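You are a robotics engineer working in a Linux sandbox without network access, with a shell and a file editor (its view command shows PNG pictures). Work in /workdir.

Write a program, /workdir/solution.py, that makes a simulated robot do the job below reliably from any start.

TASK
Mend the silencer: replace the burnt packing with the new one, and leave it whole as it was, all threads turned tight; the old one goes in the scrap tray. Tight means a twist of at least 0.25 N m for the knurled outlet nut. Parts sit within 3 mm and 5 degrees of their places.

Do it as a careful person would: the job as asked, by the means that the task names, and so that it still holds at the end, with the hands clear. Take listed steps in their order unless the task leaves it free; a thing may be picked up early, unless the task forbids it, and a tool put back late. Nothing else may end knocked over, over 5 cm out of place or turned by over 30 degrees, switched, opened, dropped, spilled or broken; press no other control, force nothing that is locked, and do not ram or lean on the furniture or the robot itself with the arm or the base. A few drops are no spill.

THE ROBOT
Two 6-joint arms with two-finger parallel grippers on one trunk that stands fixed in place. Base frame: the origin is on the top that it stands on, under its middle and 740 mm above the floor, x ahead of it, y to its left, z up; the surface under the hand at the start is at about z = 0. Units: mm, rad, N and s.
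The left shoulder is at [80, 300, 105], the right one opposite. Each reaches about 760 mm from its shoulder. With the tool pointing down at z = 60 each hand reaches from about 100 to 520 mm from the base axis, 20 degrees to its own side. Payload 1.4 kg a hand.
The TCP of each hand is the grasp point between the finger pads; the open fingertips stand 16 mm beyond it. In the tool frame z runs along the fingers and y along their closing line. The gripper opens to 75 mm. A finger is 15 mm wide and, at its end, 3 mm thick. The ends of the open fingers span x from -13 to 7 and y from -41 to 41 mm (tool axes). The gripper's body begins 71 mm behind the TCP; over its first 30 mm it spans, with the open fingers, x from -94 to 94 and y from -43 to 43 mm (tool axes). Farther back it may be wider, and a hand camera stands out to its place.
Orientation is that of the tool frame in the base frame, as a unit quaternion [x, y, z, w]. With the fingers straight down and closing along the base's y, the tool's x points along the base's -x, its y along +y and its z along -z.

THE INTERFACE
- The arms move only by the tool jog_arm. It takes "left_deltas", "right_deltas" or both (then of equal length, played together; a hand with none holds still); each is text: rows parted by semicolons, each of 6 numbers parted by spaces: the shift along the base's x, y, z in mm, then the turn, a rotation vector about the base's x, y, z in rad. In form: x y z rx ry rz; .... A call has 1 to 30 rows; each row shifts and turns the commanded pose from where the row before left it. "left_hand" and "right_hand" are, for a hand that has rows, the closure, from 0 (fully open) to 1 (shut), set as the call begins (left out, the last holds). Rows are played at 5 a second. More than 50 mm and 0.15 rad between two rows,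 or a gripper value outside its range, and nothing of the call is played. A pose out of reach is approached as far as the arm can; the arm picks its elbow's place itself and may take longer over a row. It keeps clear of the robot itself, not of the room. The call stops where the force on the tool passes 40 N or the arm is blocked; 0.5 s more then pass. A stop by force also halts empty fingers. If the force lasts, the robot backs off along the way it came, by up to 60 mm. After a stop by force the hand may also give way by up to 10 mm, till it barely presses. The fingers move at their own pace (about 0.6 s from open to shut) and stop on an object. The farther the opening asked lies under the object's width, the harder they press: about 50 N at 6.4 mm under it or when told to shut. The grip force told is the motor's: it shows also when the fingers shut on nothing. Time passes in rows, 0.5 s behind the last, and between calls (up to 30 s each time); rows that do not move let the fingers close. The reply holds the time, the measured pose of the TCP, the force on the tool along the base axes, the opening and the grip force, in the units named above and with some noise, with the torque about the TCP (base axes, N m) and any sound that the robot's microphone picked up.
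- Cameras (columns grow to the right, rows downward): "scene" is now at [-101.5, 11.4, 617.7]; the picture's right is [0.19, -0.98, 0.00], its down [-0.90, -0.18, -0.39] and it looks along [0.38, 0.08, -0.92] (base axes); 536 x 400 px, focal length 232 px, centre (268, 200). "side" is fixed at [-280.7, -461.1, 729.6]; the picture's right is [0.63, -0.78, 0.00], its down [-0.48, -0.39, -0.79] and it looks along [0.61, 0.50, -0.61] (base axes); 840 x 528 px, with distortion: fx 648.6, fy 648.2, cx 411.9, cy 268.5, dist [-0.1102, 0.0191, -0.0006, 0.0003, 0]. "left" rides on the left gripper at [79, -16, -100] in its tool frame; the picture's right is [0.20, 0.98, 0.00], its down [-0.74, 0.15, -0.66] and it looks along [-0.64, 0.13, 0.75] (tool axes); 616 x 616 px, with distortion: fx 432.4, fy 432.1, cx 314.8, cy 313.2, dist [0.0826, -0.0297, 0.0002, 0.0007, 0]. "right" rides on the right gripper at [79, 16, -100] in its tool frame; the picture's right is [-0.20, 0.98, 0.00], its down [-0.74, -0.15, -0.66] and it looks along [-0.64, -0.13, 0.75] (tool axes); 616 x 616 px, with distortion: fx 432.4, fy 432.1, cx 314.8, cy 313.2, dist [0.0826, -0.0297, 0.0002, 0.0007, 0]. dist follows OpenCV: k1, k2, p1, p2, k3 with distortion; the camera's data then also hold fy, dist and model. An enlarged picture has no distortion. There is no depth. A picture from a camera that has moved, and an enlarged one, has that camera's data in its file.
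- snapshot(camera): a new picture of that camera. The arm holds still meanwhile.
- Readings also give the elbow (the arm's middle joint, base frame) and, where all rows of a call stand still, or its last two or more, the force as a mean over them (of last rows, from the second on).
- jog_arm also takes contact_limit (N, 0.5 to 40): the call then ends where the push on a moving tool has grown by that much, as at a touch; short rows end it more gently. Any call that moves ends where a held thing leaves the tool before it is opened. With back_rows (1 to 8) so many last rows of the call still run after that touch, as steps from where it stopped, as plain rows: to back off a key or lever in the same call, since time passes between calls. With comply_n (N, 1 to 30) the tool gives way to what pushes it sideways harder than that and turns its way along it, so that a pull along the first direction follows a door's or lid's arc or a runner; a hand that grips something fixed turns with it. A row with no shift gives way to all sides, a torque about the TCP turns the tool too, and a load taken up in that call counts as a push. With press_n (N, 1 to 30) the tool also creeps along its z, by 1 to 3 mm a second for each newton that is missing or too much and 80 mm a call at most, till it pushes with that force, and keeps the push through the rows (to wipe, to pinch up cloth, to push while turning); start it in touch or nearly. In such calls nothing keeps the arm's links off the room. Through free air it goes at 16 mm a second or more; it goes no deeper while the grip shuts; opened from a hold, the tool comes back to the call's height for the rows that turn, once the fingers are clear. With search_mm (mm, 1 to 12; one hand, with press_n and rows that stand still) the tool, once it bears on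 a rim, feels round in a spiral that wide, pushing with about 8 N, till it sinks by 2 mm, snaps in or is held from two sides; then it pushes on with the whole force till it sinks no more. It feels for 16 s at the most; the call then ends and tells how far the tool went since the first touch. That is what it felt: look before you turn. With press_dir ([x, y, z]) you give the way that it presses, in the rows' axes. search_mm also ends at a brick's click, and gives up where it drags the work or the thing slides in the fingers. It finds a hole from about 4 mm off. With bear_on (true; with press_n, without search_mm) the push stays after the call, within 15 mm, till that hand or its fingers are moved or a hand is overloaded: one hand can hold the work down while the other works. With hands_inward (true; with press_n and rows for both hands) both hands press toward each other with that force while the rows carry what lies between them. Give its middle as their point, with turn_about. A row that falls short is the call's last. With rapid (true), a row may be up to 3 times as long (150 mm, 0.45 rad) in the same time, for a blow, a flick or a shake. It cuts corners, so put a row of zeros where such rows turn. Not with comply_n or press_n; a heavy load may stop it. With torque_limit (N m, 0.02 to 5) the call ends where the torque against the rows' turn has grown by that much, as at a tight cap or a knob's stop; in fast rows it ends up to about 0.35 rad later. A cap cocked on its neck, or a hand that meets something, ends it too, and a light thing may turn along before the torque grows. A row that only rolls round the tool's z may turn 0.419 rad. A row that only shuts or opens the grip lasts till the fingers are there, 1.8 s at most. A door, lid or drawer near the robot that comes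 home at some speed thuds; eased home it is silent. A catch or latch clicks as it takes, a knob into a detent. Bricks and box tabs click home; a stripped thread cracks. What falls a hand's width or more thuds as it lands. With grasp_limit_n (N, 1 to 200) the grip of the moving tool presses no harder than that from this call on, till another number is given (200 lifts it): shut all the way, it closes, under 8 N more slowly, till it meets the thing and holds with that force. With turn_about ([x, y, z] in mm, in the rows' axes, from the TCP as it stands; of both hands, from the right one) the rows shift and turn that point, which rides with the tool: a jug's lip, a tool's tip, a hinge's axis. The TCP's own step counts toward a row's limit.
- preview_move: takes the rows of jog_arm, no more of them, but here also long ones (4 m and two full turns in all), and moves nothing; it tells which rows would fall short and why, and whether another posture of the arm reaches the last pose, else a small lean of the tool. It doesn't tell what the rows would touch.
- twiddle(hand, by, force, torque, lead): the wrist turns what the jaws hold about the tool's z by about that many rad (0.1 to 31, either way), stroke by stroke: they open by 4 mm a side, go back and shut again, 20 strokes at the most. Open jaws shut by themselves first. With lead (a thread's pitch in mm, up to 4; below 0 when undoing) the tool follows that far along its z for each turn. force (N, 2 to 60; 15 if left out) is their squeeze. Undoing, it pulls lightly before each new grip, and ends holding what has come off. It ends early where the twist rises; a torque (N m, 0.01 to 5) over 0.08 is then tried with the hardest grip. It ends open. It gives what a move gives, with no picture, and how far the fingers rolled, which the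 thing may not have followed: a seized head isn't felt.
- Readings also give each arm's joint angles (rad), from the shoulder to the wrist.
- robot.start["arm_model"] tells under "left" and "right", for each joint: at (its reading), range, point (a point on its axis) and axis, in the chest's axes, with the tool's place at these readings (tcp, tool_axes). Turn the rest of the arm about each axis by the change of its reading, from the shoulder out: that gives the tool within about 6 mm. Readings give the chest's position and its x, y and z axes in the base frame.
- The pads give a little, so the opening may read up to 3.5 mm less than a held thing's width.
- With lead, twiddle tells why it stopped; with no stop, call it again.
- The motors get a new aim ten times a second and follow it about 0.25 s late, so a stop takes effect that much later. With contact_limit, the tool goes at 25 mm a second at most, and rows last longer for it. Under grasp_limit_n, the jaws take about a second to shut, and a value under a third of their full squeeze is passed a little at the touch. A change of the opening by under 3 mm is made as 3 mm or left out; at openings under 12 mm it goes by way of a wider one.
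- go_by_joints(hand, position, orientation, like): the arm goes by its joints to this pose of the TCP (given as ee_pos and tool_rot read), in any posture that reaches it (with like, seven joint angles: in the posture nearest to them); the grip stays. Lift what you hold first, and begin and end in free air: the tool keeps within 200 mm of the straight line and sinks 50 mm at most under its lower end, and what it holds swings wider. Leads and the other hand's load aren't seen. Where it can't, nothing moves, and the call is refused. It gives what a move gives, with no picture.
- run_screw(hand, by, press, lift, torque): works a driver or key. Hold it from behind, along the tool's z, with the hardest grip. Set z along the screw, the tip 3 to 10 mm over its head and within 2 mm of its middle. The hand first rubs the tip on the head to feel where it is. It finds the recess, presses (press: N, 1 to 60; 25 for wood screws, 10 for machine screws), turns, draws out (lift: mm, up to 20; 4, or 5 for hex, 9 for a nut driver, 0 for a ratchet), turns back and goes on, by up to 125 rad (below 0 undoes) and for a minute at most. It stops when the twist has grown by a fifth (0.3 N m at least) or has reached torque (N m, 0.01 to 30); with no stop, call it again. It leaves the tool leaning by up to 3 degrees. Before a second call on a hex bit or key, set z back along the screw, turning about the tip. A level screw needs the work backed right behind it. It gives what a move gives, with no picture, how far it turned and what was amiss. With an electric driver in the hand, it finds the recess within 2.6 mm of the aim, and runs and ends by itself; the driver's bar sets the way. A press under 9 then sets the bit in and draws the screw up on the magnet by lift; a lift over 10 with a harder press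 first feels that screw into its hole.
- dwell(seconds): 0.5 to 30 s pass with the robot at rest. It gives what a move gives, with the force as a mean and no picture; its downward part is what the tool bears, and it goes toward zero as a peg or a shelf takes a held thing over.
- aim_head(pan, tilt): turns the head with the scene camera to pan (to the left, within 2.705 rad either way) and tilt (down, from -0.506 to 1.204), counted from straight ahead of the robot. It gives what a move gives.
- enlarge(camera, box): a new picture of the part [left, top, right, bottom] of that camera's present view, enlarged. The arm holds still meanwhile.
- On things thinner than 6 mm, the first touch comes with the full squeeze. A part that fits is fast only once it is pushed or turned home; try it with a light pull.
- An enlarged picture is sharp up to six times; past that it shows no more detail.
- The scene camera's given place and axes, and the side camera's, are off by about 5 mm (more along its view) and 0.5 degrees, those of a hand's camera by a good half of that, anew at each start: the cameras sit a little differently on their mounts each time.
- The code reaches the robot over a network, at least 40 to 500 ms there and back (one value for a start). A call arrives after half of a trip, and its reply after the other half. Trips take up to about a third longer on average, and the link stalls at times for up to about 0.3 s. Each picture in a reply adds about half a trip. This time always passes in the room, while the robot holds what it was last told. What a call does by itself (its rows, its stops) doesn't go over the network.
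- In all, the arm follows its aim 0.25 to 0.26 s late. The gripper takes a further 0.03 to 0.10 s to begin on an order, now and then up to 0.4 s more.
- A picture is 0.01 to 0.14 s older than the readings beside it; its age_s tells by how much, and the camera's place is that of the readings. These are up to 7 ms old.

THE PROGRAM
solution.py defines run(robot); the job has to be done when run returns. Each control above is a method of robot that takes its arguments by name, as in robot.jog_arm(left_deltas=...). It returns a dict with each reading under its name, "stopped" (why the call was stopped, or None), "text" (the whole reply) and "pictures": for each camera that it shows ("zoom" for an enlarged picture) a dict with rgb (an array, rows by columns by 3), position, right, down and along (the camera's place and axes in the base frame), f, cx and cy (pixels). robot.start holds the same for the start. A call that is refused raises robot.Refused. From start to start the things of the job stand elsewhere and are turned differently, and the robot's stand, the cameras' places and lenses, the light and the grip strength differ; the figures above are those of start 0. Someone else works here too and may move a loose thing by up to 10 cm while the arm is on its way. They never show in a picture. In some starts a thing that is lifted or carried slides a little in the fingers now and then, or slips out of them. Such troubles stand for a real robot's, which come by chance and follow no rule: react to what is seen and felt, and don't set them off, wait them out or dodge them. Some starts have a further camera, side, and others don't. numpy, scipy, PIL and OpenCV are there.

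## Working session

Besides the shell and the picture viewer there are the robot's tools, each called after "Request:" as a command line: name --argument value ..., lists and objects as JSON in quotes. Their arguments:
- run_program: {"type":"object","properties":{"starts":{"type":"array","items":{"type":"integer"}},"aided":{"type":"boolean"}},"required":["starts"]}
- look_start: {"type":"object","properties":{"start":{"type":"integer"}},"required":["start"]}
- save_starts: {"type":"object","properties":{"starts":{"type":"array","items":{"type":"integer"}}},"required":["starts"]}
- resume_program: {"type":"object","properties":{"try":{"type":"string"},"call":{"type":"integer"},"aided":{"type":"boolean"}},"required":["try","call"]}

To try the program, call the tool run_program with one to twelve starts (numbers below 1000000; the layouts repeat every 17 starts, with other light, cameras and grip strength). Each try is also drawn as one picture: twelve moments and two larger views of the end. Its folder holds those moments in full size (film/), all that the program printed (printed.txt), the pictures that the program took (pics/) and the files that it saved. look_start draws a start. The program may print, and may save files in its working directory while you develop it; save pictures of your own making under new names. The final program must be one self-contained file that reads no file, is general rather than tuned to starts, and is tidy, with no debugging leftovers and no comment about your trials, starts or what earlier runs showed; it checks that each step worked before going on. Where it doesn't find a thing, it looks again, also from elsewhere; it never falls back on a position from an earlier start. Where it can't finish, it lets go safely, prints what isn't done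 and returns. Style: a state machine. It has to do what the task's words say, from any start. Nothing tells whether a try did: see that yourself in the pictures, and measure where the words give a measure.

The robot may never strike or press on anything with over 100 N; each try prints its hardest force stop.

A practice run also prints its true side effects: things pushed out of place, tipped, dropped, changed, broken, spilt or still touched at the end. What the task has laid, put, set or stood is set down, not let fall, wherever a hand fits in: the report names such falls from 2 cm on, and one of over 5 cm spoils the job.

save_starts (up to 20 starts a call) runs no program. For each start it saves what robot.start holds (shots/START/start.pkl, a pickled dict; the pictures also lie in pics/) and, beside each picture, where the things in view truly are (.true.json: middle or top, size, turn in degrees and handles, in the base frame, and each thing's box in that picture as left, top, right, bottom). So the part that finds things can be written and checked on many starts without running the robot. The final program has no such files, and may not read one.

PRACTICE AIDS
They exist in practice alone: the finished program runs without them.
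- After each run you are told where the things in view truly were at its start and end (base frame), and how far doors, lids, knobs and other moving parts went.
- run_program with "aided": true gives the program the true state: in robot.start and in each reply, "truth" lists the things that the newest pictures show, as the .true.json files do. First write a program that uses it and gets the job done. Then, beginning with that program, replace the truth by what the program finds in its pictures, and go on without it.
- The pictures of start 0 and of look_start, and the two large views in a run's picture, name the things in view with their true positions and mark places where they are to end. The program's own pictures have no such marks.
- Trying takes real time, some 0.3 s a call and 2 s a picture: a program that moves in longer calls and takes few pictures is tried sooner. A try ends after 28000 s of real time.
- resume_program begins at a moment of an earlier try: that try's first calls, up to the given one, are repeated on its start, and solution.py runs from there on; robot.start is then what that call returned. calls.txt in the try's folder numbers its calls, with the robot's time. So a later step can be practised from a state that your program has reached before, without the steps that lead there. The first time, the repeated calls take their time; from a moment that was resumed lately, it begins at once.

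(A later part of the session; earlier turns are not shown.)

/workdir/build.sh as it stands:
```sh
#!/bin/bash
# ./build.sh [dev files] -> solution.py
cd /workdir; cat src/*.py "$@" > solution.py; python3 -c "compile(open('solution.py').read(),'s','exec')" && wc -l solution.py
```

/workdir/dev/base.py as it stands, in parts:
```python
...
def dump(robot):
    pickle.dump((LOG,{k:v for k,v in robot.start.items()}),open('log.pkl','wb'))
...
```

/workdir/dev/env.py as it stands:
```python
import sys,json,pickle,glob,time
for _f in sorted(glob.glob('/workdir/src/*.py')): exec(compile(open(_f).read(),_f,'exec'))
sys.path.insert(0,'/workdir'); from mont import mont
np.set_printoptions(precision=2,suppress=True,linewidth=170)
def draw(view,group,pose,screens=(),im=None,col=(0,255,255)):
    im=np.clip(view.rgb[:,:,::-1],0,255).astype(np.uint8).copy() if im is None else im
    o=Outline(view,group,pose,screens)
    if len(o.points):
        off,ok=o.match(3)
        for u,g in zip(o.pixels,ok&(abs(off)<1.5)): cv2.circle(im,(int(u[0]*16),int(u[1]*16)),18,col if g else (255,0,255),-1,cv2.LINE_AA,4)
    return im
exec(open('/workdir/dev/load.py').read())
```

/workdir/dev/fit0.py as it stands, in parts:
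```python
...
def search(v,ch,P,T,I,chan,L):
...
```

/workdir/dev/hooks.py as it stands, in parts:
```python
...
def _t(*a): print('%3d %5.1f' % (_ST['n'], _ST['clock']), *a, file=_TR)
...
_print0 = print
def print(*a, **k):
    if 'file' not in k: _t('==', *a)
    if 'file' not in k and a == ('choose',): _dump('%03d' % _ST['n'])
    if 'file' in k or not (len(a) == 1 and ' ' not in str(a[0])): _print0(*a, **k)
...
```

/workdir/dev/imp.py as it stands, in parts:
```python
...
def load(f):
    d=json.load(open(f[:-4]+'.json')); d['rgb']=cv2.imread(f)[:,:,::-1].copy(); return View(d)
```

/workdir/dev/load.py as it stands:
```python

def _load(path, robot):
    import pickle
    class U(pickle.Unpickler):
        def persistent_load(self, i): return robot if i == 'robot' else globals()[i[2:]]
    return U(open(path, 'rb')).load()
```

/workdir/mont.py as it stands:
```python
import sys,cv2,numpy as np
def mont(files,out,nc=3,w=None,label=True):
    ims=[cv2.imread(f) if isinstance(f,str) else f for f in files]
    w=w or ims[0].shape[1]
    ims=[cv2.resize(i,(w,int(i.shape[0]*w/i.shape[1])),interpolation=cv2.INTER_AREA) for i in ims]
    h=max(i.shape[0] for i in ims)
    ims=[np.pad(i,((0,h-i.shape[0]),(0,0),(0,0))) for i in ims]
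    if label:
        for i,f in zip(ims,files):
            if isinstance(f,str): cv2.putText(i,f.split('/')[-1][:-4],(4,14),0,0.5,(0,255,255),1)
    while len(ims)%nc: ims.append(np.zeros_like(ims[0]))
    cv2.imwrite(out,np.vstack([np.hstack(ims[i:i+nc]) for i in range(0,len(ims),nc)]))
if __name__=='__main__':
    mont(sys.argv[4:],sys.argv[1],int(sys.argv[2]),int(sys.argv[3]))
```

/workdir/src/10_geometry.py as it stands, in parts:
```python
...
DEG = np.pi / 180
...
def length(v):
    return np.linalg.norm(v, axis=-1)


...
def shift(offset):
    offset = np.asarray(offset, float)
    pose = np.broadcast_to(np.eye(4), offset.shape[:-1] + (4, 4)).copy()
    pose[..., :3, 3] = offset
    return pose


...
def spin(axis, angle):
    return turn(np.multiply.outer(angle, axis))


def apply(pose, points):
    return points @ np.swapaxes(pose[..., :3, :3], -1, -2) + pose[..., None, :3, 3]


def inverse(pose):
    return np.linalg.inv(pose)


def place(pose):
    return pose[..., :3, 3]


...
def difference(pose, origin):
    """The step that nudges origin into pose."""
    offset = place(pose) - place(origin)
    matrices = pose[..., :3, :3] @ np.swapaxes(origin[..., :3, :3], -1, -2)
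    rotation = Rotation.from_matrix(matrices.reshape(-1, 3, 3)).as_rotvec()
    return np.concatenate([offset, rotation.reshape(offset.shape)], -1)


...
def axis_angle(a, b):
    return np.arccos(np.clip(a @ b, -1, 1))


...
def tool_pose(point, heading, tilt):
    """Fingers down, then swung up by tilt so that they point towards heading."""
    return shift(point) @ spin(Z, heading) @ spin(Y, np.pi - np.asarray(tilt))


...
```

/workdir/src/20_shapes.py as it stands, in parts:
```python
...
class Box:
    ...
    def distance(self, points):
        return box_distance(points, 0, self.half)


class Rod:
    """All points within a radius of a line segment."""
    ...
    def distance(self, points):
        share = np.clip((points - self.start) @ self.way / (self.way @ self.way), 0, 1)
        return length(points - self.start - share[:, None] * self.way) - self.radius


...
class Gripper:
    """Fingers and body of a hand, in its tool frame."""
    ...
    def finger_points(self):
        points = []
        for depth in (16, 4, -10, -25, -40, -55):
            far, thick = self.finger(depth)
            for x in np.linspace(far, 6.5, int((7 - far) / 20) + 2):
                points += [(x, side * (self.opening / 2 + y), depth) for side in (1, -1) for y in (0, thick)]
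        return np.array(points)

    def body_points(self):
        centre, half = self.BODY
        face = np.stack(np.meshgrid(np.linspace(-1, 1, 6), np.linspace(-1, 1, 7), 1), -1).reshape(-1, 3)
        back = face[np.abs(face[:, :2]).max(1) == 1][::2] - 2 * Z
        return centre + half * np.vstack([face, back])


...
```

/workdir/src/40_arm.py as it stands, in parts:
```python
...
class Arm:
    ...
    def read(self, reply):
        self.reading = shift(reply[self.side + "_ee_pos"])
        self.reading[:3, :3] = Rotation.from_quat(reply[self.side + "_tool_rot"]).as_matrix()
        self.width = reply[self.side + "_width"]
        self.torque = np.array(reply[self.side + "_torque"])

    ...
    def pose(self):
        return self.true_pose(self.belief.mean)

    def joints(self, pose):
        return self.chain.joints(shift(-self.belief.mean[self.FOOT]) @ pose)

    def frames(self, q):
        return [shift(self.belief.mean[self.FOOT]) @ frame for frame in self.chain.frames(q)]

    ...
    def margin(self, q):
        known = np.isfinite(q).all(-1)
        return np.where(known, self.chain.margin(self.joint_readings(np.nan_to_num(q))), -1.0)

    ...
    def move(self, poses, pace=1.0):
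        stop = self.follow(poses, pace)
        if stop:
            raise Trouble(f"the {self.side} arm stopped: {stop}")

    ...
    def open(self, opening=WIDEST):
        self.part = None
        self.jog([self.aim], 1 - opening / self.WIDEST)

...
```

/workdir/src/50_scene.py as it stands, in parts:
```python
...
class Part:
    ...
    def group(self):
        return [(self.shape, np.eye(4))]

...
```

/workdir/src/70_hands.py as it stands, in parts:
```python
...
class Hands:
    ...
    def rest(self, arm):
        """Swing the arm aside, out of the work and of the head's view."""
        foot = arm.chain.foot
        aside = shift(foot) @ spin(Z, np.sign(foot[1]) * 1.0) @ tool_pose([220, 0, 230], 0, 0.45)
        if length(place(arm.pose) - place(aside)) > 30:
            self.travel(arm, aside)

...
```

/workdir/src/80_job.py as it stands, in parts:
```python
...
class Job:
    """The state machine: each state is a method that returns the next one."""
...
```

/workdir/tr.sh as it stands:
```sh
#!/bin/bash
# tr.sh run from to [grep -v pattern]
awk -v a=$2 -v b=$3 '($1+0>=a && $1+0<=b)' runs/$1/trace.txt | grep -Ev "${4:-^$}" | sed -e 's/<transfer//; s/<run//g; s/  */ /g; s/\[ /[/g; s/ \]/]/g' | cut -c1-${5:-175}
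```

Request:
run_program --starts '[0,1,3,5,6,7,8,9,10,11]' --aided true

```text
start 0: the program ran to its end; ended at 221 s after 93 calls; force stops 0; side effects: silencer nut is still touched; picture: runs/017_start0/film.png
truly, at the start (base frame, mm): new packing middle [254.0, -203.0, 25.0], turned -119.0 degrees; silencer can middle [240.0, 0.0, 59.0], turned -90.0 degrees; silencer end cap middle [240.0, 0.0, 106.0], turned -90.0 degrees; knurled outlet nut middle [240.0, 0.0, 124.0], turned -90.0 degrees; scrap tray top [250.0, 260.0, 4.0], turned -90.0 degrees; leaflet middle [506.0, 165.0, 133.0], turned -99.0 degrees; scrap tray middle [250.0, 260.0, 18.0], turned -90.0 degrees; anti-seize tin middle [660.0, -580.0, 35.0], turned -67.0 degrees; spray can middle [660.0, 600.0, 105.0], turned -114.0 degrees
truly, at the end (base frame, mm): new packing middle [254.0, -203.0, 25.0], turned -119.0 degrees; silencer can middle [240.0, 0.0, 59.0], turned -90.0 degrees; silencer end cap middle [239.0, 0.0, 106.0], turned -109.0 degrees; knurled outlet nut middle [242.0, 0.0, 152.0], turned 8.0 degrees; scrap tray top [250.0, 260.0, 4.0], turned -90.0 degrees; scrap tray middle [250.0, 260.0, 18.0], turned -90.0 degrees; leaflet middle [506.0, 165.0, 133.0], turned -99.0 degrees
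 in put
    raise Trouble(f"the {part.name} cannot be put down the way it is held")
<run_path>.Trouble: the nut cannot be put down the way it is held

start 1: the program ran to its end; ended at 245 s after 105 calls; force stops 0; side effects: silencer nut is still touched; picture: runs/017_start1/film.png
truly, at the start (base frame, mm): new packing middle [155.0, -100.0, 25.0], turned 71.0 degrees; silencer can middle [290.0, -150.0, 59.0], turned -90.0 degrees; silencer end cap middle [290.0, -150.0, 106.0], turned -90.0 degrees; knurled outlet nut middle [290.0, -150.0, 124.0], turned -90.0 degrees; scrap tray top [300.0, 110.0, 4.0], turned -90.0 degrees; leaflet middle [551.0, 157.0, 133.0], turned -94.0 degrees; scrap tray middle [300.0, 110.0, 18.0], turned -90.0 degrees; spray can middle [710.0, 450.0, 105.0], turned -114.0 degrees
truly, at the end (base frame, mm): new packing middle [155.0, -100.0, 25.0], turned 71.0 degrees; silencer can middle [290.0, -150.0, 59.0], turned -90.0 degrees; silencer end cap middle [290.0, -150.0, 106.0], turned -90.0 degrees; knurled outlet nut middle [291.0, -148.0, 153.0], turned 53.0 degrees; scrap tray top [300.0, 110.0, 4.0], turned -90.0 degrees; scrap tray middle [300.0, 110.0, 18.0], turned -90.0 degrees; leaflet middle [551.0, 157.0, 133.0], turned -94.0 degrees
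 in put
    raise Trouble(f"the {part.name} cannot be put down the way it is held")
<run_path>.Trouble: the nut cannot be put down the way it is held

start 3: the program ran to its end; ended at 227 s after 84 calls; force stops 0; side effects: none; picture: runs/017_start3/film.png
truly, at the start (base frame, mm): new packing middle [275.0, -351.0, 25.0], turned 140.0 degrees; silencer can middle [240.0, -100.0, 59.0], turned -90.0 degrees; silencer end cap middle [240.0, -100.0, 106.0], turned -90.0 degrees; knurled outlet nut middle [240.0, -100.0, 124.0], turned -90.0 degrees; scrap tray top [250.0, 160.0, 4.0], turned -90.0 degrees; scrap tray middle [250.0, 160.0, 18.0], turned -90.0 degrees; leaflet middle [490.0, 77.0, 133.0], turned -98.0 degrees; spray can middle [660.0, 500.0, 105.0], turned -114.0 degrees
truly, at the end (base frame, mm): new packing middle [275.0, -351.0, 25.0], turned 140.0 degrees; silencer can middle [240.0, -100.0, 59.0], turned -90.0 degrees; silencer end cap middle [240.0, -100.0, 106.0], turned -90.0 degrees; knurled outlet nut middle [240.0, -100.0, 130.0], turned -44.0 degrees; scrap tray top [250.0, 160.0, 4.0], turned -90.0 degrees; scrap tray middle [250.0, 160.0, 18.0], turned -90.0 degrees; leaflet middle [490.0, 77.0, 133.0], turned -98.0 degrees
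")
<run_path>.Trouble: the right arm stopped: stopped in row 3 (right hand): the held thing left the tool; the commanded pose is now the measured one

start 5: the program ran to its end; ended at 212 s after 86 calls; force stops 0; side effects: silencer nut is still touched; picture: runs/017_start5/film.png
truly, at the start (base frame, mm): new packing middle [164.0, -139.0, 25.0], turned 92.0 degrees; silencer can middle [290.0, -50.0, 59.0], turned -90.0 degrees; silencer end cap middle [290.0, -50.0, 106.0], turned -90.0 degrees; knurled outlet nut middle [290.0, -50.0, 124.0], turned -90.0 degrees; scrap tray top [300.0, 210.0, 4.0], turned -90.0 degrees; scrap tray middle [300.0, 210.0, 18.0], turned -90.0 degrees; leaflet middle [584.0, 66.0, 133.0], turned -96.0 degrees; spray can middle [710.0, 550.0, 105.0], turned -114.0 degrees
truly, at the end (base frame, mm): new packing middle [164.0, -139.0, 25.0], turned 92.0 degrees; silencer can middle [290.0, -50.0, 59.0], turned -90.0 degrees; silencer end cap middle [290.0, -50.0, 106.0], turned -90.0 degrees; knurled outlet nut middle [291.0, -50.0, 150.0], turned -35.0 degrees; scrap tray top [300.0, 210.0, 4.0], turned -90.0 degrees; scrap tray middle [300.0, 210.0, 18.0], turned -90.0 degrees; leaflet middle [584.0, 66.0, 133.0], turned -96.0 degrees
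 in put
    raise Trouble(f"the {part.name} cannot be put down the way it is held")
<run_path>.Trouble: the nut cannot be put down the way it is held

start 6: the program ran to its end; ended at 244 s after 103 calls; force stops 0; side effects: silencer nut is still touched; picture: runs/017_start6/film.png
truly, at the start (base frame, mm): new packing middle [328.0, -145.0, 25.0], turned -117.0 degrees; silencer can middle [290.0, 50.0, 59.0], turned -90.0 degrees; silencer end cap middle [290.0, 50.0, 106.0], turned -90.0 degrees; knurled outlet nut middle [290.0, 50.0, 124.0], turned -90.0 degrees; scrap tray top [300.0, 310.0, 4.0], turned -90.0 degrees; scrap tray middle [300.0, 310.0, 18.0], turned -90.0 degrees; leaflet middle [634.0, 276.0, 133.0], turned -102.0 degrees; anti-seize tin middle [710.0, -530.0, 35.0], turned -67.0 degrees
truly, at the end (base frame, mm): new packing middle [328.0, -145.0, 25.0], turned -117.0 degrees; silencer can middle [290.0, 50.0, 59.0], turned -90.0 degrees; silencer end cap middle [290.0, 51.0, 106.0], turned -88.0 degrees; knurled outlet nut middle [291.0, 50.0, 150.0], turned 16.0 degrees; scrap tray top [300.0, 310.0, 4.0], turned -90.0 degrees; scrap tray middle [300.0, 310.0, 18.0], turned -90.0 degrees; leaflet middle [634.0, 276.0, 133.0], turned -102.0 degrees
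 in put
    raise Trouble(f"the {part.name} cannot be put down the way it is held")
<run_path>.Trouble: the nut cannot be put down the way it is held

start 7: the program ran to its end; ended at 693 s after 369 calls; force stops 0; side effects: none; picture: runs/017_start7/film.png
truly, at the start (base frame, mm): new packing middle [323.0, -244.0, 25.0], turned 19.0 degrees; silencer can middle [290.0, -100.0, 59.0], turned -90.0 degrees; silencer end cap middle [290.0, -100.0, 106.0], turned -90.0 degrees; knurled outlet nut middle [290.0, -100.0, 124.0], turned -90.0 degrees; scrap tray top [300.0, 160.0, 4.0], turned -90.0 degrees; scrap tray middle [300.0, 160.0, 18.0], turned -90.0 degrees; leaflet middle [568.0, 97.0, 133.0], turned -109.0 degrees; spray can middle [710.0, 500.0, 105.0], turned -114.0 degrees
truly, at the end (base frame, mm): new packing middle [290.0, -100.0, 59.0], turned -131.0 degrees; silencer can middle [291.0, -99.0, 59.0], turned -86.0 degrees; silencer end cap middle [290.0, -100.0, 106.0], turned -85.0 degrees; knurled outlet nut middle [290.0, -100.0, 125.0], turned -12.0 degrees; burnt packing middle [305.0, 157.0, 39.0], turned -50.0 degrees; scrap tray top [300.0, 160.0, 4.0], turned -90.0 degrees; scrap tray middle [300.0, 160.0, 18.0], turned -90.0 degrees

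start 8: the program ran to its end; ended at 228 s after 102 calls; force stops 0; side effects: silencer nut is still touched; picture: runs/017_start8/film.png
truly, at the start (base frame, mm): new packing middle [251.0, -120.0, 25.0], turned 8.0 degrees; silencer can middle [290.0, 50.0, 59.0], turned -90.0 degrees; silencer end cap middle [290.0, 50.0, 106.0], turned -90.0 degrees; knurled outlet nut middle [290.0, 50.0, 124.0], turned -90.0 degrees; scrap tray top [300.0, 310.0, 4.0], turned -90.0 degrees; scrap tray middle [300.0, 310.0, 18.0], turned -90.0 degrees; leaflet middle [575.0, 235.0, 133.0], turned -104.0 degrees; anti-seize tin middle [710.0, -530.0, 35.0], turned -67.0 degrees
truly, at the end (base frame, mm): new packing middle [251.0, -120.0, 25.0], turned 8.0 degrees; silencer can middle [290.0, 50.0, 59.0], turned -90.0 degrees; silencer end cap middle [289.0, 50.0, 106.0], turned -88.0 degrees; knurled outlet nut middle [290.0, 50.0, 152.0], turned 20.0 degrees; scrap tray top [300.0, 310.0, 4.0], turned -90.0 degrees; scrap tray middle [300.0, 310.0, 18.0], turned -90.0 degrees; leaflet middle [575.0, 235.0, 133.0], turned -104.0 degrees
  File "solution.py", line 1174, in route
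    raise Trouble(f"no clear way for the {arm.side} arm")
<run_path>.Trouble: no clear way for the left arm

start 9: the program ran to its end; ended at 227 s after 100 calls; force stops 0; side effects: silencer nut is still touched; picture: runs/017_start9/film.png
truly, at the start (base frame, mm): new packing middle [149.0, -213.0, 25.0], turned 7.0 degrees; silencer can middle [290.0, -50.0, 59.0], turned -90.0 degrees; silencer end cap middle [290.0, -50.0, 106.0], turned -90.0 degrees; knurled outlet nut middle [290.0, -50.0, 124.0], turned -90.0 degrees; scrap tray top [300.0, 210.0, 4.0], turned -90.0 degrees; scrap tray middle [300.0, 210.0, 18.0], turned -90.0 degrees; leaflet middle [581.0, 194.0, 133.0], turned -87.0 degrees; spray can middle [710.0, 550.0, 105.0], turned -114.0 degrees
truly, at the end (base frame, mm): new packing middle [149.0, -213.0, 25.0], turned 7.0 degrees; silencer can middle [290.0, -50.0, 59.0], turned -90.0 degrees; silencer end cap middle [290.0, -50.0, 106.0], turned -90.0 degrees; knurled outlet nut middle [291.0, -49.0, 152.0], turned 22.0 degrees; scrap tray top [300.0, 210.0, 4.0], turned -90.0 degrees; scrap tray middle [300.0, 210.0, 18.0], turned -90.0 degrees; leaflet middle [581.0, 194.0, 133.0], turned -87.0 degrees
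 in put
    raise Trouble(f"the {part.name} cannot be put down the way it is held")
<run_path>.Trouble: the nut cannot be put down the way it is held

start 10: the program ran to its end; ended at 243 s after 107 calls; force stops 0; side effects: silencer nut is still touched; picture: runs/017_start10/film.png
truly, at the start (base frame, mm): new packing middle [215.0, 27.0, 25.0], turned -2.0 degrees; silencer can middle [290.0, 0.0, 59.0], turned -90.0 degrees; silencer end cap middle [290.0, 0.0, 106.0], turned -90.0 degrees; knurled outlet nut middle [290.0, 0.0, 124.0], turned -90.0 degrees; scrap tray top [300.0, 260.0, 4.0], turned -90.0 degrees; scrap tray middle [300.0, 260.0, 18.0], turned -90.0 degrees; leaflet middle [592.0, 109.0, 133.0], turned -78.0 degrees; anti-seize tin middle [710.0, -580.0, 35.0], turned -67.0 degrees; spray can middle [710.0, 600.0, 105.0], turned -114.0 degrees
truly, at the end (base frame, mm): new packing middle [215.0, 27.0, 25.0], turned -2.0 degrees; silencer can middle [290.0, 0.0, 59.0], turned -90.0 degrees; silencer end cap middle [290.0, 0.0, 106.0], turned -90.0 degrees; knurled outlet nut middle [290.0, 0.0, 151.0], turned 26.0 degrees; scrap tray top [300.0, 260.0, 4.0], turned -90.0 degrees; scrap tray middle [300.0, 260.0, 18.0], turned -90.0 degrees; leaflet middle [592.0, 109.0, 133.0], turned -78.0 degrees
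 in put
    raise Trouble(f"the {part.name} cannot be put down the way it is held")
<run_path>.Trouble: the nut cannot be put down the way it is held

start 11: the program ran to its end; ended at 360 s after 164 calls; force stops 0; side effects: none; picture: runs/017_start11/film.png
truly, at the start (base frame, mm): new packing middle [31.0, -109.0, 25.0], turned 69.0 degrees; silencer can middle [240.0, 0.0, 59.0], turned -90.0 degrees; silencer end cap middle [240.0, 0.0, 106.0], turned -90.0 degrees; knurled outlet nut middle [240.0, 0.0, 124.0], turned -90.0 degrees; scrap tray top [250.0, 260.0, 4.0], turned -90.0 degrees; leaflet middle [571.0, 217.0, 133.0], turned -99.0 degrees; scrap tray middle [250.0, 260.0, 18.0], turned -90.0 degrees; anti-seize tin middle [660.0, -580.0, 35.0], turned -67.0 degrees; spray can middle [660.0, 600.0, 105.0], turned -114.0 degrees
truly, at the end (base frame, mm): new packing middle [31.0, -109.0, 25.0], turned 69.0 degrees; silencer can middle [328.0, -185.0, 45.0], turned -128.0 degrees; silencer end cap middle [328.0, -185.0, 92.0], turned -126.0 degrees; knurled outlet nut middle [309.0, 458.0, 9.0], turned 27.0 degrees; burnt packing middle [260.0, 259.0, 39.0], turned -8.0 degrees; scrap tray top [250.0, 260.0, 4.0], turned -90.0 degrees; scrap tray middle [250.0, 260.0, 18.0], turned -90.0 degrees
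 Trouble(f"the {self.side} arm stopped: {stop}")
<run_path>.Trouble: the right arm stopped: right hand out of reach, approached as far as the arm can
```

```bash
cd /workdir; ./tr.sh 017_start0 78 93 "fit Fix"; echo; ./tr.sh 017_start3 78 84 "fit Fix"; echo;  ./tr.sh 017_start11 160 164 "fit Fix" 330; for s in 1 5 6 8 9 10; do grep measure_grip runs/017_start$s/trace.txt | head -1 | cut -c1-170; done; cat > /tmp/t8.py <<'E'
exec(open('/workdir/dev/env.py').read())
for run in sys.argv[1:]:
    J=_load(f'runs/{run}/job_crash.pkl',None);S=J.scene;P=J.planner
    a=[a for a in S.arms if a.part][0]
    g=inverse(a.grip); print(run,'tool in nut',g[:3,3],'tilt',axis_angle(g[:3,2],-Z)/DEG, 'lowest finger', apply(g,Gripper(a.part.opening).finger_points())[:,2].min()+8.3)
E
python3 /tmp/t8.py 017_start{0,1,5,6,8,9,10}
```

```text
 78 184.8 fit nut sight<unscrew_nut s0.59 n80 at [232.9 0.5 128.4] tilt 0.2 d [0.7 0.3 0. -0. 0.2 0.] nut[240, 0, 130]/0
 79 191.5 l unscrew_nut n28 d [5.2 1.3 0.2] p [234. 0.8 135.3] lag [0.8 0.8 0.3 0. 0.2 -0.1] F [-2.9 3.6 -2.1] Tz -0.02 w 59.0 
 80 193.2 l shut<close_on<unscrew_nut n2 d [0. 0. 0.] c1.00 {'grasp_limit_n': 45} p [234.1 2.3 135.3] lag [0.6 -0.7 0.4 -0.1 -0.1 -0.] F [0.2 -0.6 0.2] Tz 0.00 w 39.7 
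 81 199.7 l unscrew_nut n28 d [-5.1 -1.3 0.5] p [227.7 -1. 136.4] lag [2.7 -0.1 -0.1 0.1 -0.8 0.3] F [1.6 -5.3 2.8] Tz 0.04 w 39.6 
 82 200.9 l unscrew_nut n3 d [-0.1 0.1 8.] p [228.2 -0.7 136.7] lag [2.1 -0.3 7.7 -0.5 -1.1 0.3] F [-0.7 1.9 -5.5] Tz -0.04 w 39.5 
 83 201.9 l unscrew_nut n2 d [0.1 -0.1 -8.] p [228. -0.8 136.3] lag [2.4 -0.3 0.1 -0.3 -1. 0.3] F [2.5 -3. 2.5] Tz -0.05 w 39.5 
 84 203.0 l open<unscrew_nut n1 d [0. 0. 0.] c0.22 p [228.7 -0.6 136.] lag [1.7 -0.5 0.3 -0.5 -0.6 0.] F [0.9 -1.2 0.5] Tz 0.01 w 58.5 
 85 203.0 fit nut sight<unscrew_nut s0.60 n80 at [232.3 0.3 129.1] tilt 0.1 d [0.1 0.1 0.1 -0.1 0.1 0.] nut[240, 0, 130]/0
 86 209.7 l unscrew_nut n28 d [4.9 1.2 0.1] p [234.6 1.3 136.6] lag [0.1 0.3 -0.4 0.4 0.1 -0.] F [-0.3 0.2 -0.6] Tz 0.07 w 58.5 
 87 210.9 l shut<close_on<unscrew_nut n2 d [0. 0. 0.] c1.00 {'grasp_limit_n': 45} p [233.8 2.3 137.] lag [0.9 -0.7 -0.7 0. 0.1 -0.1] F [0.3 1.4 -0.6] Tz -0.03 w 39.9 
 88 217.1 l unscrew_nut n28 d [-5.1 -1.2 0.6] p [228.9 -0.6 137.4] lag [1.5 -0.4 -0.4 0.2 -0.4 0.3] F [0.5 -2. 0.9] Tz 0.00 w 39.9 
 89 218.3 l unscrew_nut n3 d [-0.1 0.1 7.9] p [228.6 -1.1 144.] lag [1.7 0.1 0.9 0.4 -0.4 0.4] F [-0.5 1.7 -1.9] Tz -0.01 w 39.9 
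 90 219.6 l reach<lift_out<unscrew_nut n3 d [-0.1 0.2 14.] p [229.2 0.1 158.8] lag [1.1 -1.1 0.1 -0.1 -0.2 0.1] F [-0.8 1.9 -1.2] Tz -0.02 w 39.9 
 91 219.6 fit nut measure_grip<look<lift_out s0.72 n72 at [232.9 1.1 152.4] tilt 1.8 d [1.2 0.3 3.9 0.4 -1.9 -0.] nut[241, 1, 152]/0
 92 221.1 l reach<lift_out<unscrew_nut n1 d [-0.7 -1.3 0.9] p [229.7 -1.3 159.1] lag [-0. -0.9 0.6 -0.3 0. -0.3] F [-1.1 2.9 -2.3] Tz 0.05 w 39.9 
 93 221.1 fit nut measure_grip<look<lift_out s0.72 n72 at [233.4 -0.2 152.8] tilt 1.6 d [-0.1 -0. 0.1 -0. -0. -0.] nut[242, 0, 152]/0
 93 221.1 Traceback (most recent call last):

 78 206.9 r open<unscrew_nut n1 d [0. 0. 0.] c0.22 p [242.3 -99.7 139.7] lag [0.6 -1.5 0.8 -0.6 -0.2 0.] F [1.3 1. 0.3] Tz 0.00 w 58.8 
 79 206.9 fit nut sight<unscrew_nut s0.80 n80 at [241.8 -99.7 129.2] tilt 0.2 d [-0.2 0.2 -0.6 -0.2 -0.1 0.] nut[240, -100, 130]/0
 80 214.5 r unscrew_nut n30 d [-1.9 1.4 -1.6] p [242.1 -99.2 139.8] lag [-0.4 -0.7 -0. 0.2 -0.1 -0.5] F [0.9 1.2 0.8] Tz 0.04 w 58.8 
 81 216.5 r shut<close_on<unscrew_nut n2 d [0. 0. 0.] c1.00 {'grasp_limit_n': 45} p [241.6 -99.3 139.8] lag [0.1 -0.6 -0. 0.2 -0.2 -0.2] F [0.4 -0.6 1.1] Tz 0.04 w 39.0 
 82 223.3 r unscrew_nut n30 d [1.9 -1.4 1.6] p [243.6 -99.2 140.6] lag [-0.7 -2. -0.1 -0.6 -0.1 0.3] F [0.8 1.3 1.2] Tz -0.07 w 39.0 
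 83 224.7 r unscrew_nut n3 d [0. 0. 8.] p [242.8 -100.2 146.3] lag [0.1 -1. 2.1 -0.4 -0.3 0.] F [-0.9 -0.4 -1.5] Tz -0.02 w 39.0 
 84 226.5 r reach<lift_out<unscrew_nut n3 d [0. 0.1 13.4] p [242.7 -101.7 161.2] lag [0. 0. 0. 0. 0. 0.] F [-2. -1.8 -1.6] Tz 0.01 w 15.6 !! ['stopped in row 3 (right hand): t
 84 226.5 Traceback (most recent call last):

160 355.4 r reach<reach_for<take n2 d [-11.7 -0.2 -12.5] p [69.6 -129.8 73.4] lag [-0.5 0.3 -1.2 0.2 0.4 -0.1] F [0.6 -0.9 1.7] Tz 0.00 w 68.8 
161 355.4 fit new sight<reach_for<take s0.79 n78 at [28.5 -114.8 25.3] tilt 89.9 d [0.7 0.2 0.8 -0.4 -0.9 0.] new[31, -109, 25]/90
162 357.7 r reach<reach_for<take n5 d [-20.4 6.7 -29.3] p [49.7 -123.2 44.1] lag [-1. 0.6 -0.6 -0.2 0.1 -0.1] F [0.5 -0.7 0.9] Tz 0.04 w 68.8 
163 357.7 fit new sight<reach_for<take s0.78 n74 at [29.1 -113.4 24.2] tilt 89.3 d [0.6 1.4 -1.1 -0.1 -0.6 0.2] new[31, -109, 25]/90
164 359.5 r reach<reach_for<take n3 d [-13.4 6. -20.6] p [46.4 -122.5 39.5] lag [0. 0. 0. 0. 0. 0.] F [0.9 -0.5 1.3] Tz 0.01 w 68.8 !! ["right hand out of reach, approached as far as the arm can: row 2 (row 2: the arm would meet the robot's body; short by 12.0 mm and 0.017 rad)"]
164 359.5 Traceback (most recent call last):
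103 243.1    fit nut measure_grip<look<lift_out s0.75 n72 at [ 289.8 -157.7  152.3] tilt 2.0 d [-0.6  1.9  2.3  2.2  0.6  0. ] nut[289, -150, 153]/0
 84 210.4    fit nut measure_grip<look<lift_out s0.88 n72 at [290.1 -62.7 150.2] tilt 1.0 d [-0.  -0.4  1.9  1.1  0.5 -0. ] nut[291, -49, 150]/1
101 242.2    fit nut measure_grip<look<lift_out s0.75 n72 at [290.1  45.8 151.2] tilt 1.1 d [ 1.7  0.6  1.7  0.7 -1.2  0. ] nut[292, 49, 151]/0
100 226.2    fit nut measure_grip<look<lift_out s0.75 n72 at [289.   45.4 150.2] tilt 0.9 d [ 2.   0.6  0.4  0.1  0.2 -0. ] nut[290, 50, 152]/1
 98 226.1    fit nut measure_grip<look<lift_out s0.76 n72 at [287.3 -44.3 151.2] tilt 1.6 d [-0.1  0.5  2.3  1.8  0.6 -0. ] nut[291, -49, 152]/1
105 240.9    fit nut measure_grip<look<lift_out s0.78 n69 at [297.8   0.9 150.5] tilt 1.3 d [-0.1 -0.1  1.   0.7 -1.2 -0. ] nut[290, 1, 151]/1
017_start0 tool in nut [2.19 2.85 6.25] tilt 13.056773847926245 lowest finger -2.5559466764447336
017_start1 tool in nut [-1.55  1.96  8.28] tilt 2.5262913750209206 lowest finger 0.14086125033318986
017_start5 tool in nut [-1.91  0.82  8.19] tilt 13.820261020017295 lowest finger -0.651778293363197
017_start6 tool in nut [1.33 3.41 8.86] tilt 8.27628742751066 lowest finger 0.26783676216778574
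017_start8 tool in nut [1.5  3.64 9.91] tilt 10.076336136465734 lowest finger 1.2078367735100102
017_start9 tool in nut [-1.8   0.72  7.97] tilt 8.140026995089062 lowest finger -0.5644440277682747
017_start10 tool in nut [0.97 2.15 9.12] tilt 13.688370165682988 lowest finger 0.001229996713124848
```

```bash
cd /workdir && python3 /tmp/t7.py 017_start8 2>&1 | cut -c1-200; ./tr.sh 017_start7 360 369 "fit Fix" 260; cat > dev/x4.py <<'E'
def _run0(robot):
    import re
    J=Job(robot); a=J.scene.arms[1]; out=[]
    base=tool_pose([170,-170,150],0.8,0.0)
    a.move(a.frames(np.linspace(a.joints(a.pose),a.joints(base),20))[-1])
    def rows(poses):
        p=a.aim;R=[]
        for g in poses: R.append(' '.join('%.4f'%v for v in difference(g,p)));p=g
        return ';'.join(R)
    first=True
    for opening in (75,20):
      a.open(opening)
      for bearing in (-100,-70,-30):
        for z,tilt,rel,roll in ((25,0,0,0),(25,0,0,90),(25,0,0,-90),(25,45,0,0),(25,45,-50,0),(25,45,50,0),(100,0,0,0)):
            u=np.array([np.cos(bearing*DEG),np.sin(bearing*DEG),0])
            P=[tool_pose(u*r+Z*z,(bearing+180+rel)*DEG,tilt*DEG)@spin(Z,roll*DEG) for r in range(200,20,-7)]
            if not (a.chain.margin(a.chain.joints(P[0]))>0.05): continue
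            r=robot.preview_move(right_deltas=rows([shift(Z*60)@P[0]]+P)); t=r['text']
            if first: _print0(t[:600]); first=False
            m=re.search(r"row (\d+): ([^;]*);",t)
            k=int(m.group(1))-2 if m else None
            out.append((opening,bearing,z,tilt,rel,roll,k,m.group(2) if m else t[:80],P))
            _t(out[-1][:-1],None if k is None else 200-7*k)
    pickle.dump(out,open('probe.pkl','wb'))
E
./build.sh dev/hooks.py dev/x4.py
```

```text
[-120.   116.     8.3] [[ 0.34  0.94 -0.06  1.5 ]
 [ 0.93 -0.34 -0.16  3.64]
 [-0.17 -0.   -0.98  9.91]]
[[-inf -inf -inf -inf -inf -inf -inf -inf -inf -inf -inf -inf -inf -inf -inf -inf -inf -inf -inf -inf -inf -inf -inf -inf -inf -inf 0.92 1.07 1.09 1.1  1.11 1.12 1.14
  1.15 -inf -inf]]
(np.float64(1.2078367735101594), np.float64(13.376651160982021))
[[-0.8   0.27  1.12  1.69 -0.15 -1.15]
 [-2.37 -0.03  1.89  1.11  0.02  0.08]] [ 10.92   5.78  20.45  30.    30.    30.    30.    23.12  18.13  -2.4  -29.93 -44.42 -41.98 -59.29 -74.14 -74.38 -60.19 -39.67 -17.08   6.07]
type [30. 30.]
Fixture [15.66 30.  ]
Tray [30. 30.]
Lathe [25.49 30.  ]
Lathe [30. 30.]
Lathe [30. 30.]
Rod [-12.44  30.  ]
Rod [-44.42 -74.38]
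Rod [30. 30.]
Box [30. 30.]
Rod [30. 30.]
Box [30. 30.]
Clutter [30. 30.]
360 669.7 r open<tighten n1 d [0. 0. 0.] c0.22 p [294.4 -102.5 133.7] lag [0.2 1. -1.4 0.4 0.1 -0.3] F [-0.5 -1.6 0.1] Tz 0.07 w 59.0 
361 669.7 fit nut sight<tighten s0.71 n80 at [294.1 -101.4 124.1] tilt 0.2 d [-1.5 -0.1 -0.8 -0.1 -0.2 0.] nut[290, -100, 125]/0
362 676.7 r tighten n30 d [-2.2 -2.2 -0.5] p [297. -102.7 133.3] lag [-1.3 -0.3 0.8 0.2 0.2 0.5] F [-0.6 -0.3 -0.4] Tz 0.00 w 59.0 
363 677.7 r tighten n2 d [0. 0. 0.] p [297.5 -102.8 133.4] lag [-1.8 -0.2 0.7 0.2 0.3 0.3] F [1.1 0.7 2.8] Tz -0.04 w 59.0 
364 679.3 r shut<close_on<tighten n2 d [0. 0. 0.] c1.00 {'grasp_limit_n': 45} p [296.4 -103.2 134.2] lag [-0.7 0.2 -0.2 -0.2 0.4 0.2] F [0.3 0.3 0.6] Tz 0.01 w 39.6 
365 684.0 r tighten n30 d [0.3 1.6 -1.4] {'torque_limit': 0.4} p [296.7 -101.5 134.4] lag [0. 0. 0. 0. 0. 0.] F [-1.6 0.5 0.4] Tz 0.01 w 38.7 !! ['stopped in row 16 (right hand): the torque grew by the amount asked; the commanded pose is now the measured one']
366 685.0 r open<tighten n1 d [0. 0. 0.] c0.22 p [296.4 -101.1 134.2] lag [0.3 -0.4 0.2 0. 0. -0.3] F [0.2 0.3 0.2] Tz 0.00 w 58.8 
367 685.0 fit nut sight<tighten s0.76 n80 at [295.4 -101.7 124.5] tilt 0.2 d [-0.2 -0.4 0.4 0.2 -0.1 -0.] nut[290, -100, 125]/0
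368 686.5 r tighten n3 d [-0.3 -1.5 29.3] p [294.6 -104.5 164.] lag [1.2 1.2 -0.4 -0.1 0.1 -0.3] F [-3.3 -2. -3.3] Tz -0.05 w 58.8 
368 686.5 == choose
368 686.5 == check
369 693.1 r travel<rest<check n30 d [-108.9 -395.2 69.3] p [179.6 -486.9 229.6] lag [-1.1 0.9 0. -0.1 -0.3 -0.5] F [0. -0.1 0.6] Tz 0.05 w 58.8 
1575 solution.py
```

Request:
run_program --starts '[7]' --aided true

```text
start 7: the program ran to its end; ended at 7 s after 31 calls; force stops 0; side effects: none; picture: runs/018_start7/film.png
truly, at the start (base frame, mm): new packing middle [323.0, -244.0, 25.0], turned 19.0 degrees; silencer can middle [290.0, -100.0, 59.0], turned -90.0 degrees; silencer end cap middle [290.0, -100.0, 106.0], turned -90.0 degrees; knurled outlet nut middle [290.0, -100.0, 124.0], turned -90.0 degrees; scrap tray top [300.0, 160.0, 4.0], turned -90.0 degrees; scrap tray middle [300.0, 160.0, 18.0], turned -90.0 degrees; leaflet middle [568.0, 97.0, 133.0], turned -109.0 degrees; spray can middle [710.0, 500.0, 105.0], turned -114.0 degrees
truly, at the end (base frame, mm): new packing middle [323.0, -244.0, 25.0], turned 19.0 degrees; silencer can middle [290.0, -100.0, 59.0], turned -90.0 degrees; silencer end cap middle [290.0, -100.0, 106.0], turned -90.0 degrees; knurled outlet nut middle [290.0, -100.0, 124.0], turned -90.0 degrees; scrap tray top [300.0, 160.0, 4.0], turned -90.0 degrees; scrap tray middle [300.0, 160.0, 18.0], turned -90.0 degrees; leaflet middle [568.0, 97.0, 133.0], turned -109.0 degrees; spray can middle [710.0, 500.0, 105.0], turned -114.0 degrees
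right hand would fall short: row 8, 9, 10, 11, 12, 13, 14, 15, 16, 17, 18, 19, 20, 21, 22, 23, 24, 25, 26, 27 (row 8: the arm would meet the robot's body; short by 4.0 mm and 0.0 rad; no clear posture reaches the last pose from here)
```

```bash
cd /workdir && cat > /tmp/t9.py <<'E'
exec(open('/workdir/dev/env.py').read())
out=pickle.load(open('runs/018_start7/probe.pkl','rb'))
for op,b,z,tilt,rel,roll,k,why,P in out:
    if k is None: print(op,b,z,tilt,rel,roll,why);continue
    g=Gripper(op);T=P[max(k,0)]
    f=apply(T,g.finger_points());bd=apply(T,g.body_points());cam=apply(T,np.array([[79,16,-100.]]))
    def near(p): r=np.hypot(p[:,0],p[:,1]);i=r.argmin();return '%3.0f@z%3.0f'%(r[i],p[i,2])
    print(op,b,z,tilt,rel,roll,'r',200-7*k,why[14:30],'fing',near(f),'body',near(bd),'cam',near(cam))
E
python3 /tmp/t9.py
```

```text
75 -100 25 0 0 0 r 158 meet the robot's fing 104@z 80 body  66@z 95 cam 238@z125
75 -100 25 0 0 -90 r 200 meet the robot's fing 138@z 80 body 132@z 95 cam 230@z125
75 -100 25 45 50 0 r 207 meet the robot's fing 154@z107 body 142@z140 cam 306@z 40
75 -100 100 0 0 0 r 207  end (1 is at th fing 144@z155 body 108@z170 cam 279@z200
75 -70 25 0 0 0 r 207 meet the robot's fing 144@z 80 body 108@z 95 cam 279@z125
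75 -70 25 0 0 90 r 207 meet the robot's fing 138@z 80 body 132@z 95 cam 200@z125
75 -70 25 0 0 -90 r 207 meet the robot's fing 138@z 80 body 132@z 95 cam 230@z125
75 -70 25 45 0 0 r 207 meet the robot's fing 189@z 17 body 184@z140 cam 327@z 40
75 -70 25 45 -50 0 r 207 meet the robot's fing 154@z107 body 142@z140 cam 290@z 40
75 -70 100 0 0 0 r 207  end (1 is at th fing 144@z155 body 108@z170 cam 279@z200
75 -30 25 0 0 0 r 123 meet the robot's fing  73@z 80 body  31@z 95 cam 203@z125
75 -30 25 0 0 90 r 95 meet the robot's fing  33@z 80 body  28@z 95 cam 112@z125
75 -30 25 45 -50 0 r 123 meet the robot's fing  82@z107 body  69@z140 cam 220@z 40
75 -30 100 0 0 0 r 88 meet the robot's fing  46@z155 body   4@z170 cam 168@z200
20 -100 25 0 0 0 r 158 meet the robot's fing  98@z 80 body  66@z 95 cam 238@z125
20 -100 25 0 0 -90 r 200 meet the robot's fing 165@z 80 body 132@z 95 cam 230@z125
20 -100 25 45 50 0 r 207 meet the robot's fing 172@z107 body 142@z140 cam 306@z 40
20 -100 100 0 0 0 r 207  end (1 is at th fing 140@z155 body 108@z170 cam 279@z200
20 -70 25 0 0 0 r 207 meet the robot's fing 140@z 80 body 108@z 95 cam 279@z125
20 -70 25 0 0 90 r 200 meet the robot's fing 165@z 80 body 132@z 95 cam 200@z125
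20 -70 25 0 0 -90 r 200 meet the robot's fing 165@z 80 body 132@z 95 cam 230@z125
20 -70 25 45 0 0 r 207 meet the robot's fing 186@z 17 body 184@z140 cam 327@z 40
20 -70 25 45 -50 0 r 207 meet the robot's fing 172@z107 body 142@z140 cam 290@z 40
20 -70 100 0 0 0 r 207  end (1 is at th fing 140@z155 body 108@z170 cam 279@z200
20 -30 25 0 0 0 r 123 meet the robot's fing  63@z 80 body  31@z 95 cam 203@z125
20 -30 25 0 0 90 r 74 meet the robot's fing  40@z 80 body  10@z 95 cam  98@z125
20 -30 25 45 -50 0 r 123 meet the robot's fing  96@z107 body  69@z140 cam 220@z 40
20 -30 100 0 0 0 r 88 meet the robot's fing  29@z155 body   4@z170 cam 168@z200
```

```bash
cd /workdir && cat > /tmp/t10.py <<'E'
exec(open('/workdir/dev/env.py').read())
J=_load('runs/017_start11/job_crash.pkl',None);S=J.scene;a=S.arms[1]
q=a.chain.joints(a.reading);print(q,a.chain.limits.T)
out=pickle.load(open('runs/018_start7/probe.pkl','rb'))
def rep(tag,T,op):
    q=a.chain.joints(T);fr=a.chain.frames(q);g=Gripper(op)
    parts={'fing':apply(T,g.finger_points()),'body':apply(T,g.body_points()),'cam':apply(T,np.array([[79,16,-100.]])),'wrist':np.array([place(fr[4]),place(fr[3])])}
    sol={'axis':Rod(-20*Z,60*Z,0),'mast':Rod(80*Z,[-190,0,480],0),'foot':Rod(a.chain.foot,a.chain.foot+110*Z,0),'upper':Rod(place(fr[1]),place(fr[2]),0)}
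    print(tag,' | '.join(k+' '+' '.join('%3.0f'%s.distance(p).min() for p in parts.values()) for k,s in sol.items()))
rep('start11                 ',a.reading,69)
for op,b,z,tilt,rel,roll,k,why,P in out:
    if op==75 and 'robot' in why: rep('%4d %3d %3d %3d %3d k%3d'%(b,z,tilt,rel,roll,k),P[max(k,0)],op)
E
python3 /tmp/t10.py; ls runs/017_start11/film | tail -3; python3 mont.py view/a.png 2 700 runs/017_start11/film/$(ls runs/017_start11/film | tail -1) runs/017_start11/o163.jpg
```

```text
[ 0.86 -0.11  2.3   1.22 -0.57  1.18] [[-2.58 -1.54 -0.21 -1.3  -1.54 -2.06]
 [ 3.02  2.06  2.81  1.78  1.54  2.06]]
start11                  axis  96 134 155 257 | mast 109 129 130 251 | foot 103  95 209 180 | upper  95  80 191 160
-100  25   0   0   0 k  6 axis 106  75 246 174 | mast 102  62 233 116 | foot 130 127 137 220 | upper 113 108 122 197
-100  25   0   0 -90 k  0 axis 139 137 239 243 | mast 137 128 233 190 | foot 107 104  78 195 | upper  91  86  64 175
-100  25  45  50   0 k -1 axis 160 162 306 287 | mast 155 145 309 270 | foot 101  85  26  83 | upper  95  74  68  77
 -70  25   0   0   0 k -1 axis 146 114 287 204 | mast 144 109 283 175 | foot  96  94  41 174 | upper  81  76  29 157
 -70  25   0   0  90 k -1 axis 139 137 211 243 | mast 138 133 200 227 | foot  56  51 124 159 | upper  44  33 115 144
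 -70  25   0   0 -90 k -1 axis 139 137 239 243 | mast 138 133 234 215 | foot  40  35 153 131 | upper  32  19 143 118
 -70  25  45   0   0 k -1 axis 189 201 327 308 | mast 195 192 329 298 | foot  60  44  39  80 | upper  70  45  73  75
 -70  25  45 -50   0 k -1 axis 160 162 290 287 | mast 155 146 292 270 | foot  59  42  69  82 | upper  70  43  85  75
 -30  25   0   0   0 k 11 axis  75  47 213 153 | mast  73  34 208 116 | foot 182 177 214 273 | upper 164 157 196 234
 -30  25   0   0  90 k 15 axis  39  45 129 168 | mast  33  31 117 142 | foot 228 225 195 305 | upper 209 205 171 245
 -30  25  45 -50   0 k 11 axis  84 105 220 222 | mast  84  83 224 210 | foot 185 164 123 168 | upper 173 146 122 147
 -30 100   0   0   0 k 16 axis  89 110 219 211 | mast  59  31 200 116 | foot 204 203 235 320 | upper 177 171 196 251
09_271s.png
10_319s.png
11_360s.png
```

View /workdir/view/a.png

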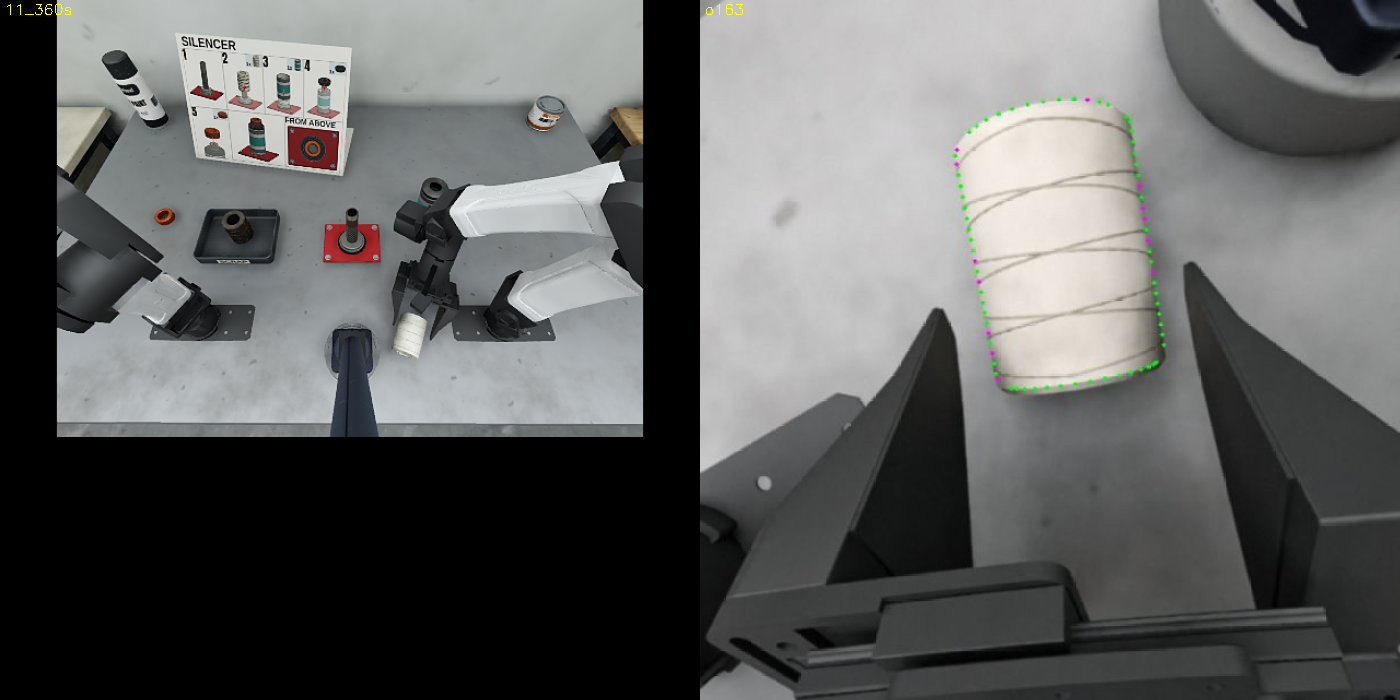

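```bash
cd /workdir && cat > dev/x4.py <<'E'
def _run0(robot):
    import re
    J=Job(robot); a=J.scene.arms[1]; out=[]; rng=np.random.default_rng(0)
    J.hands.rest(J.scene.arms[0])
    base=tool_pose([260,-120,150],0.8,0.0)
    a.move(a.frames(np.linspace(a.joints(a.pose),a.joints(base),20))[-1])
    def rows(poses):
        p=a.aim;R=[]
        for g in poses: R.append(' '.join('%.4f'%v for v in difference(g,p)));p=g
        return ';'.join(R)
    q0=a.chain.joints(a.aim)
    while len(out)<260:
        p=np.r_[rng.uniform(-40,260),rng.uniform(-330,20),rng.uniform(20,110)]
        T=tool_pose(p,rng.uniform(-np.pi,np.pi),rng.uniform(0,1.1))@spin(Z,rng.uniform(-np.pi,np.pi))
        q=a.chain.joints(T)
        if not a.chain.margin(q)>0.05 or abs(q[4])>1.3 or length(p-a.chain.foot)<90: continue
        if apply(T,np.array([[79,16,-100.]]))[0,2]<30: continue
        if length(p-a.chain.foot)>260 and length(p[:2])>130: continue
        Q=q0+(q-q0)*np.sqrt(np.linspace(0,1,31))[1:,None]; P=a.chain.pose(Q)
        try: t=robot.preview_move(right_deltas=rows(P))['text']
        except robot.Refused: continue
        m=re.search(r"row (\d+): ([^;]*);",t)
        out.append((int(m.group(1))-1 if m else None,m.group(2) if m else '',Q))
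    pickle.dump(out,open('probe.pkl','wb'))
E
./build.sh dev/hooks.py dev/x4.py
```

```text
1575 solution.py
```

Request:
run_program --starts '[11]'

```text
start 11: the program ran to its end; ended at 80 s after 262 calls; force stops 0; side effects: none; picture: runs/019_start11/film.png
truly, at the start (base frame, mm): new packing middle [31.0, -109.0, 25.0], turned 69.0 degrees; silencer can middle [240.0, 0.0, 59.0], turned -90.0 degrees; silencer end cap middle [240.0, 0.0, 106.0], turned -90.0 degrees; knurled outlet nut middle [240.0, 0.0, 124.0], turned -90.0 degrees; scrap tray top [250.0, 260.0, 4.0], turned -90.0 degrees; leaflet middle [571.0, 217.0, 133.0], turned -99.0 degrees; scrap tray middle [250.0, 260.0, 18.0], turned -90.0 degrees; anti-seize tin middle [660.0, -580.0, 35.0], turned -67.0 degrees; spray can middle [660.0, 600.0, 105.0], turned -114.0 degrees
truly, at the end (base frame, mm): new packing middle [31.0, -109.0, 25.0], turned 69.0 degrees; silencer can middle [240.0, 0.0, 59.0], turned -90.0 degrees; silencer end cap middle [240.0, 0.0, 106.0], turned -90.0 degrees; knurled outlet nut middle [240.0, 0.0, 124.0], turned -90.0 degrees; scrap tray top [250.0, 260.0, 4.0], turned -90.0 degrees; scrap tray middle [250.0, 260.0, 18.0], turned -90.0 degrees
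```

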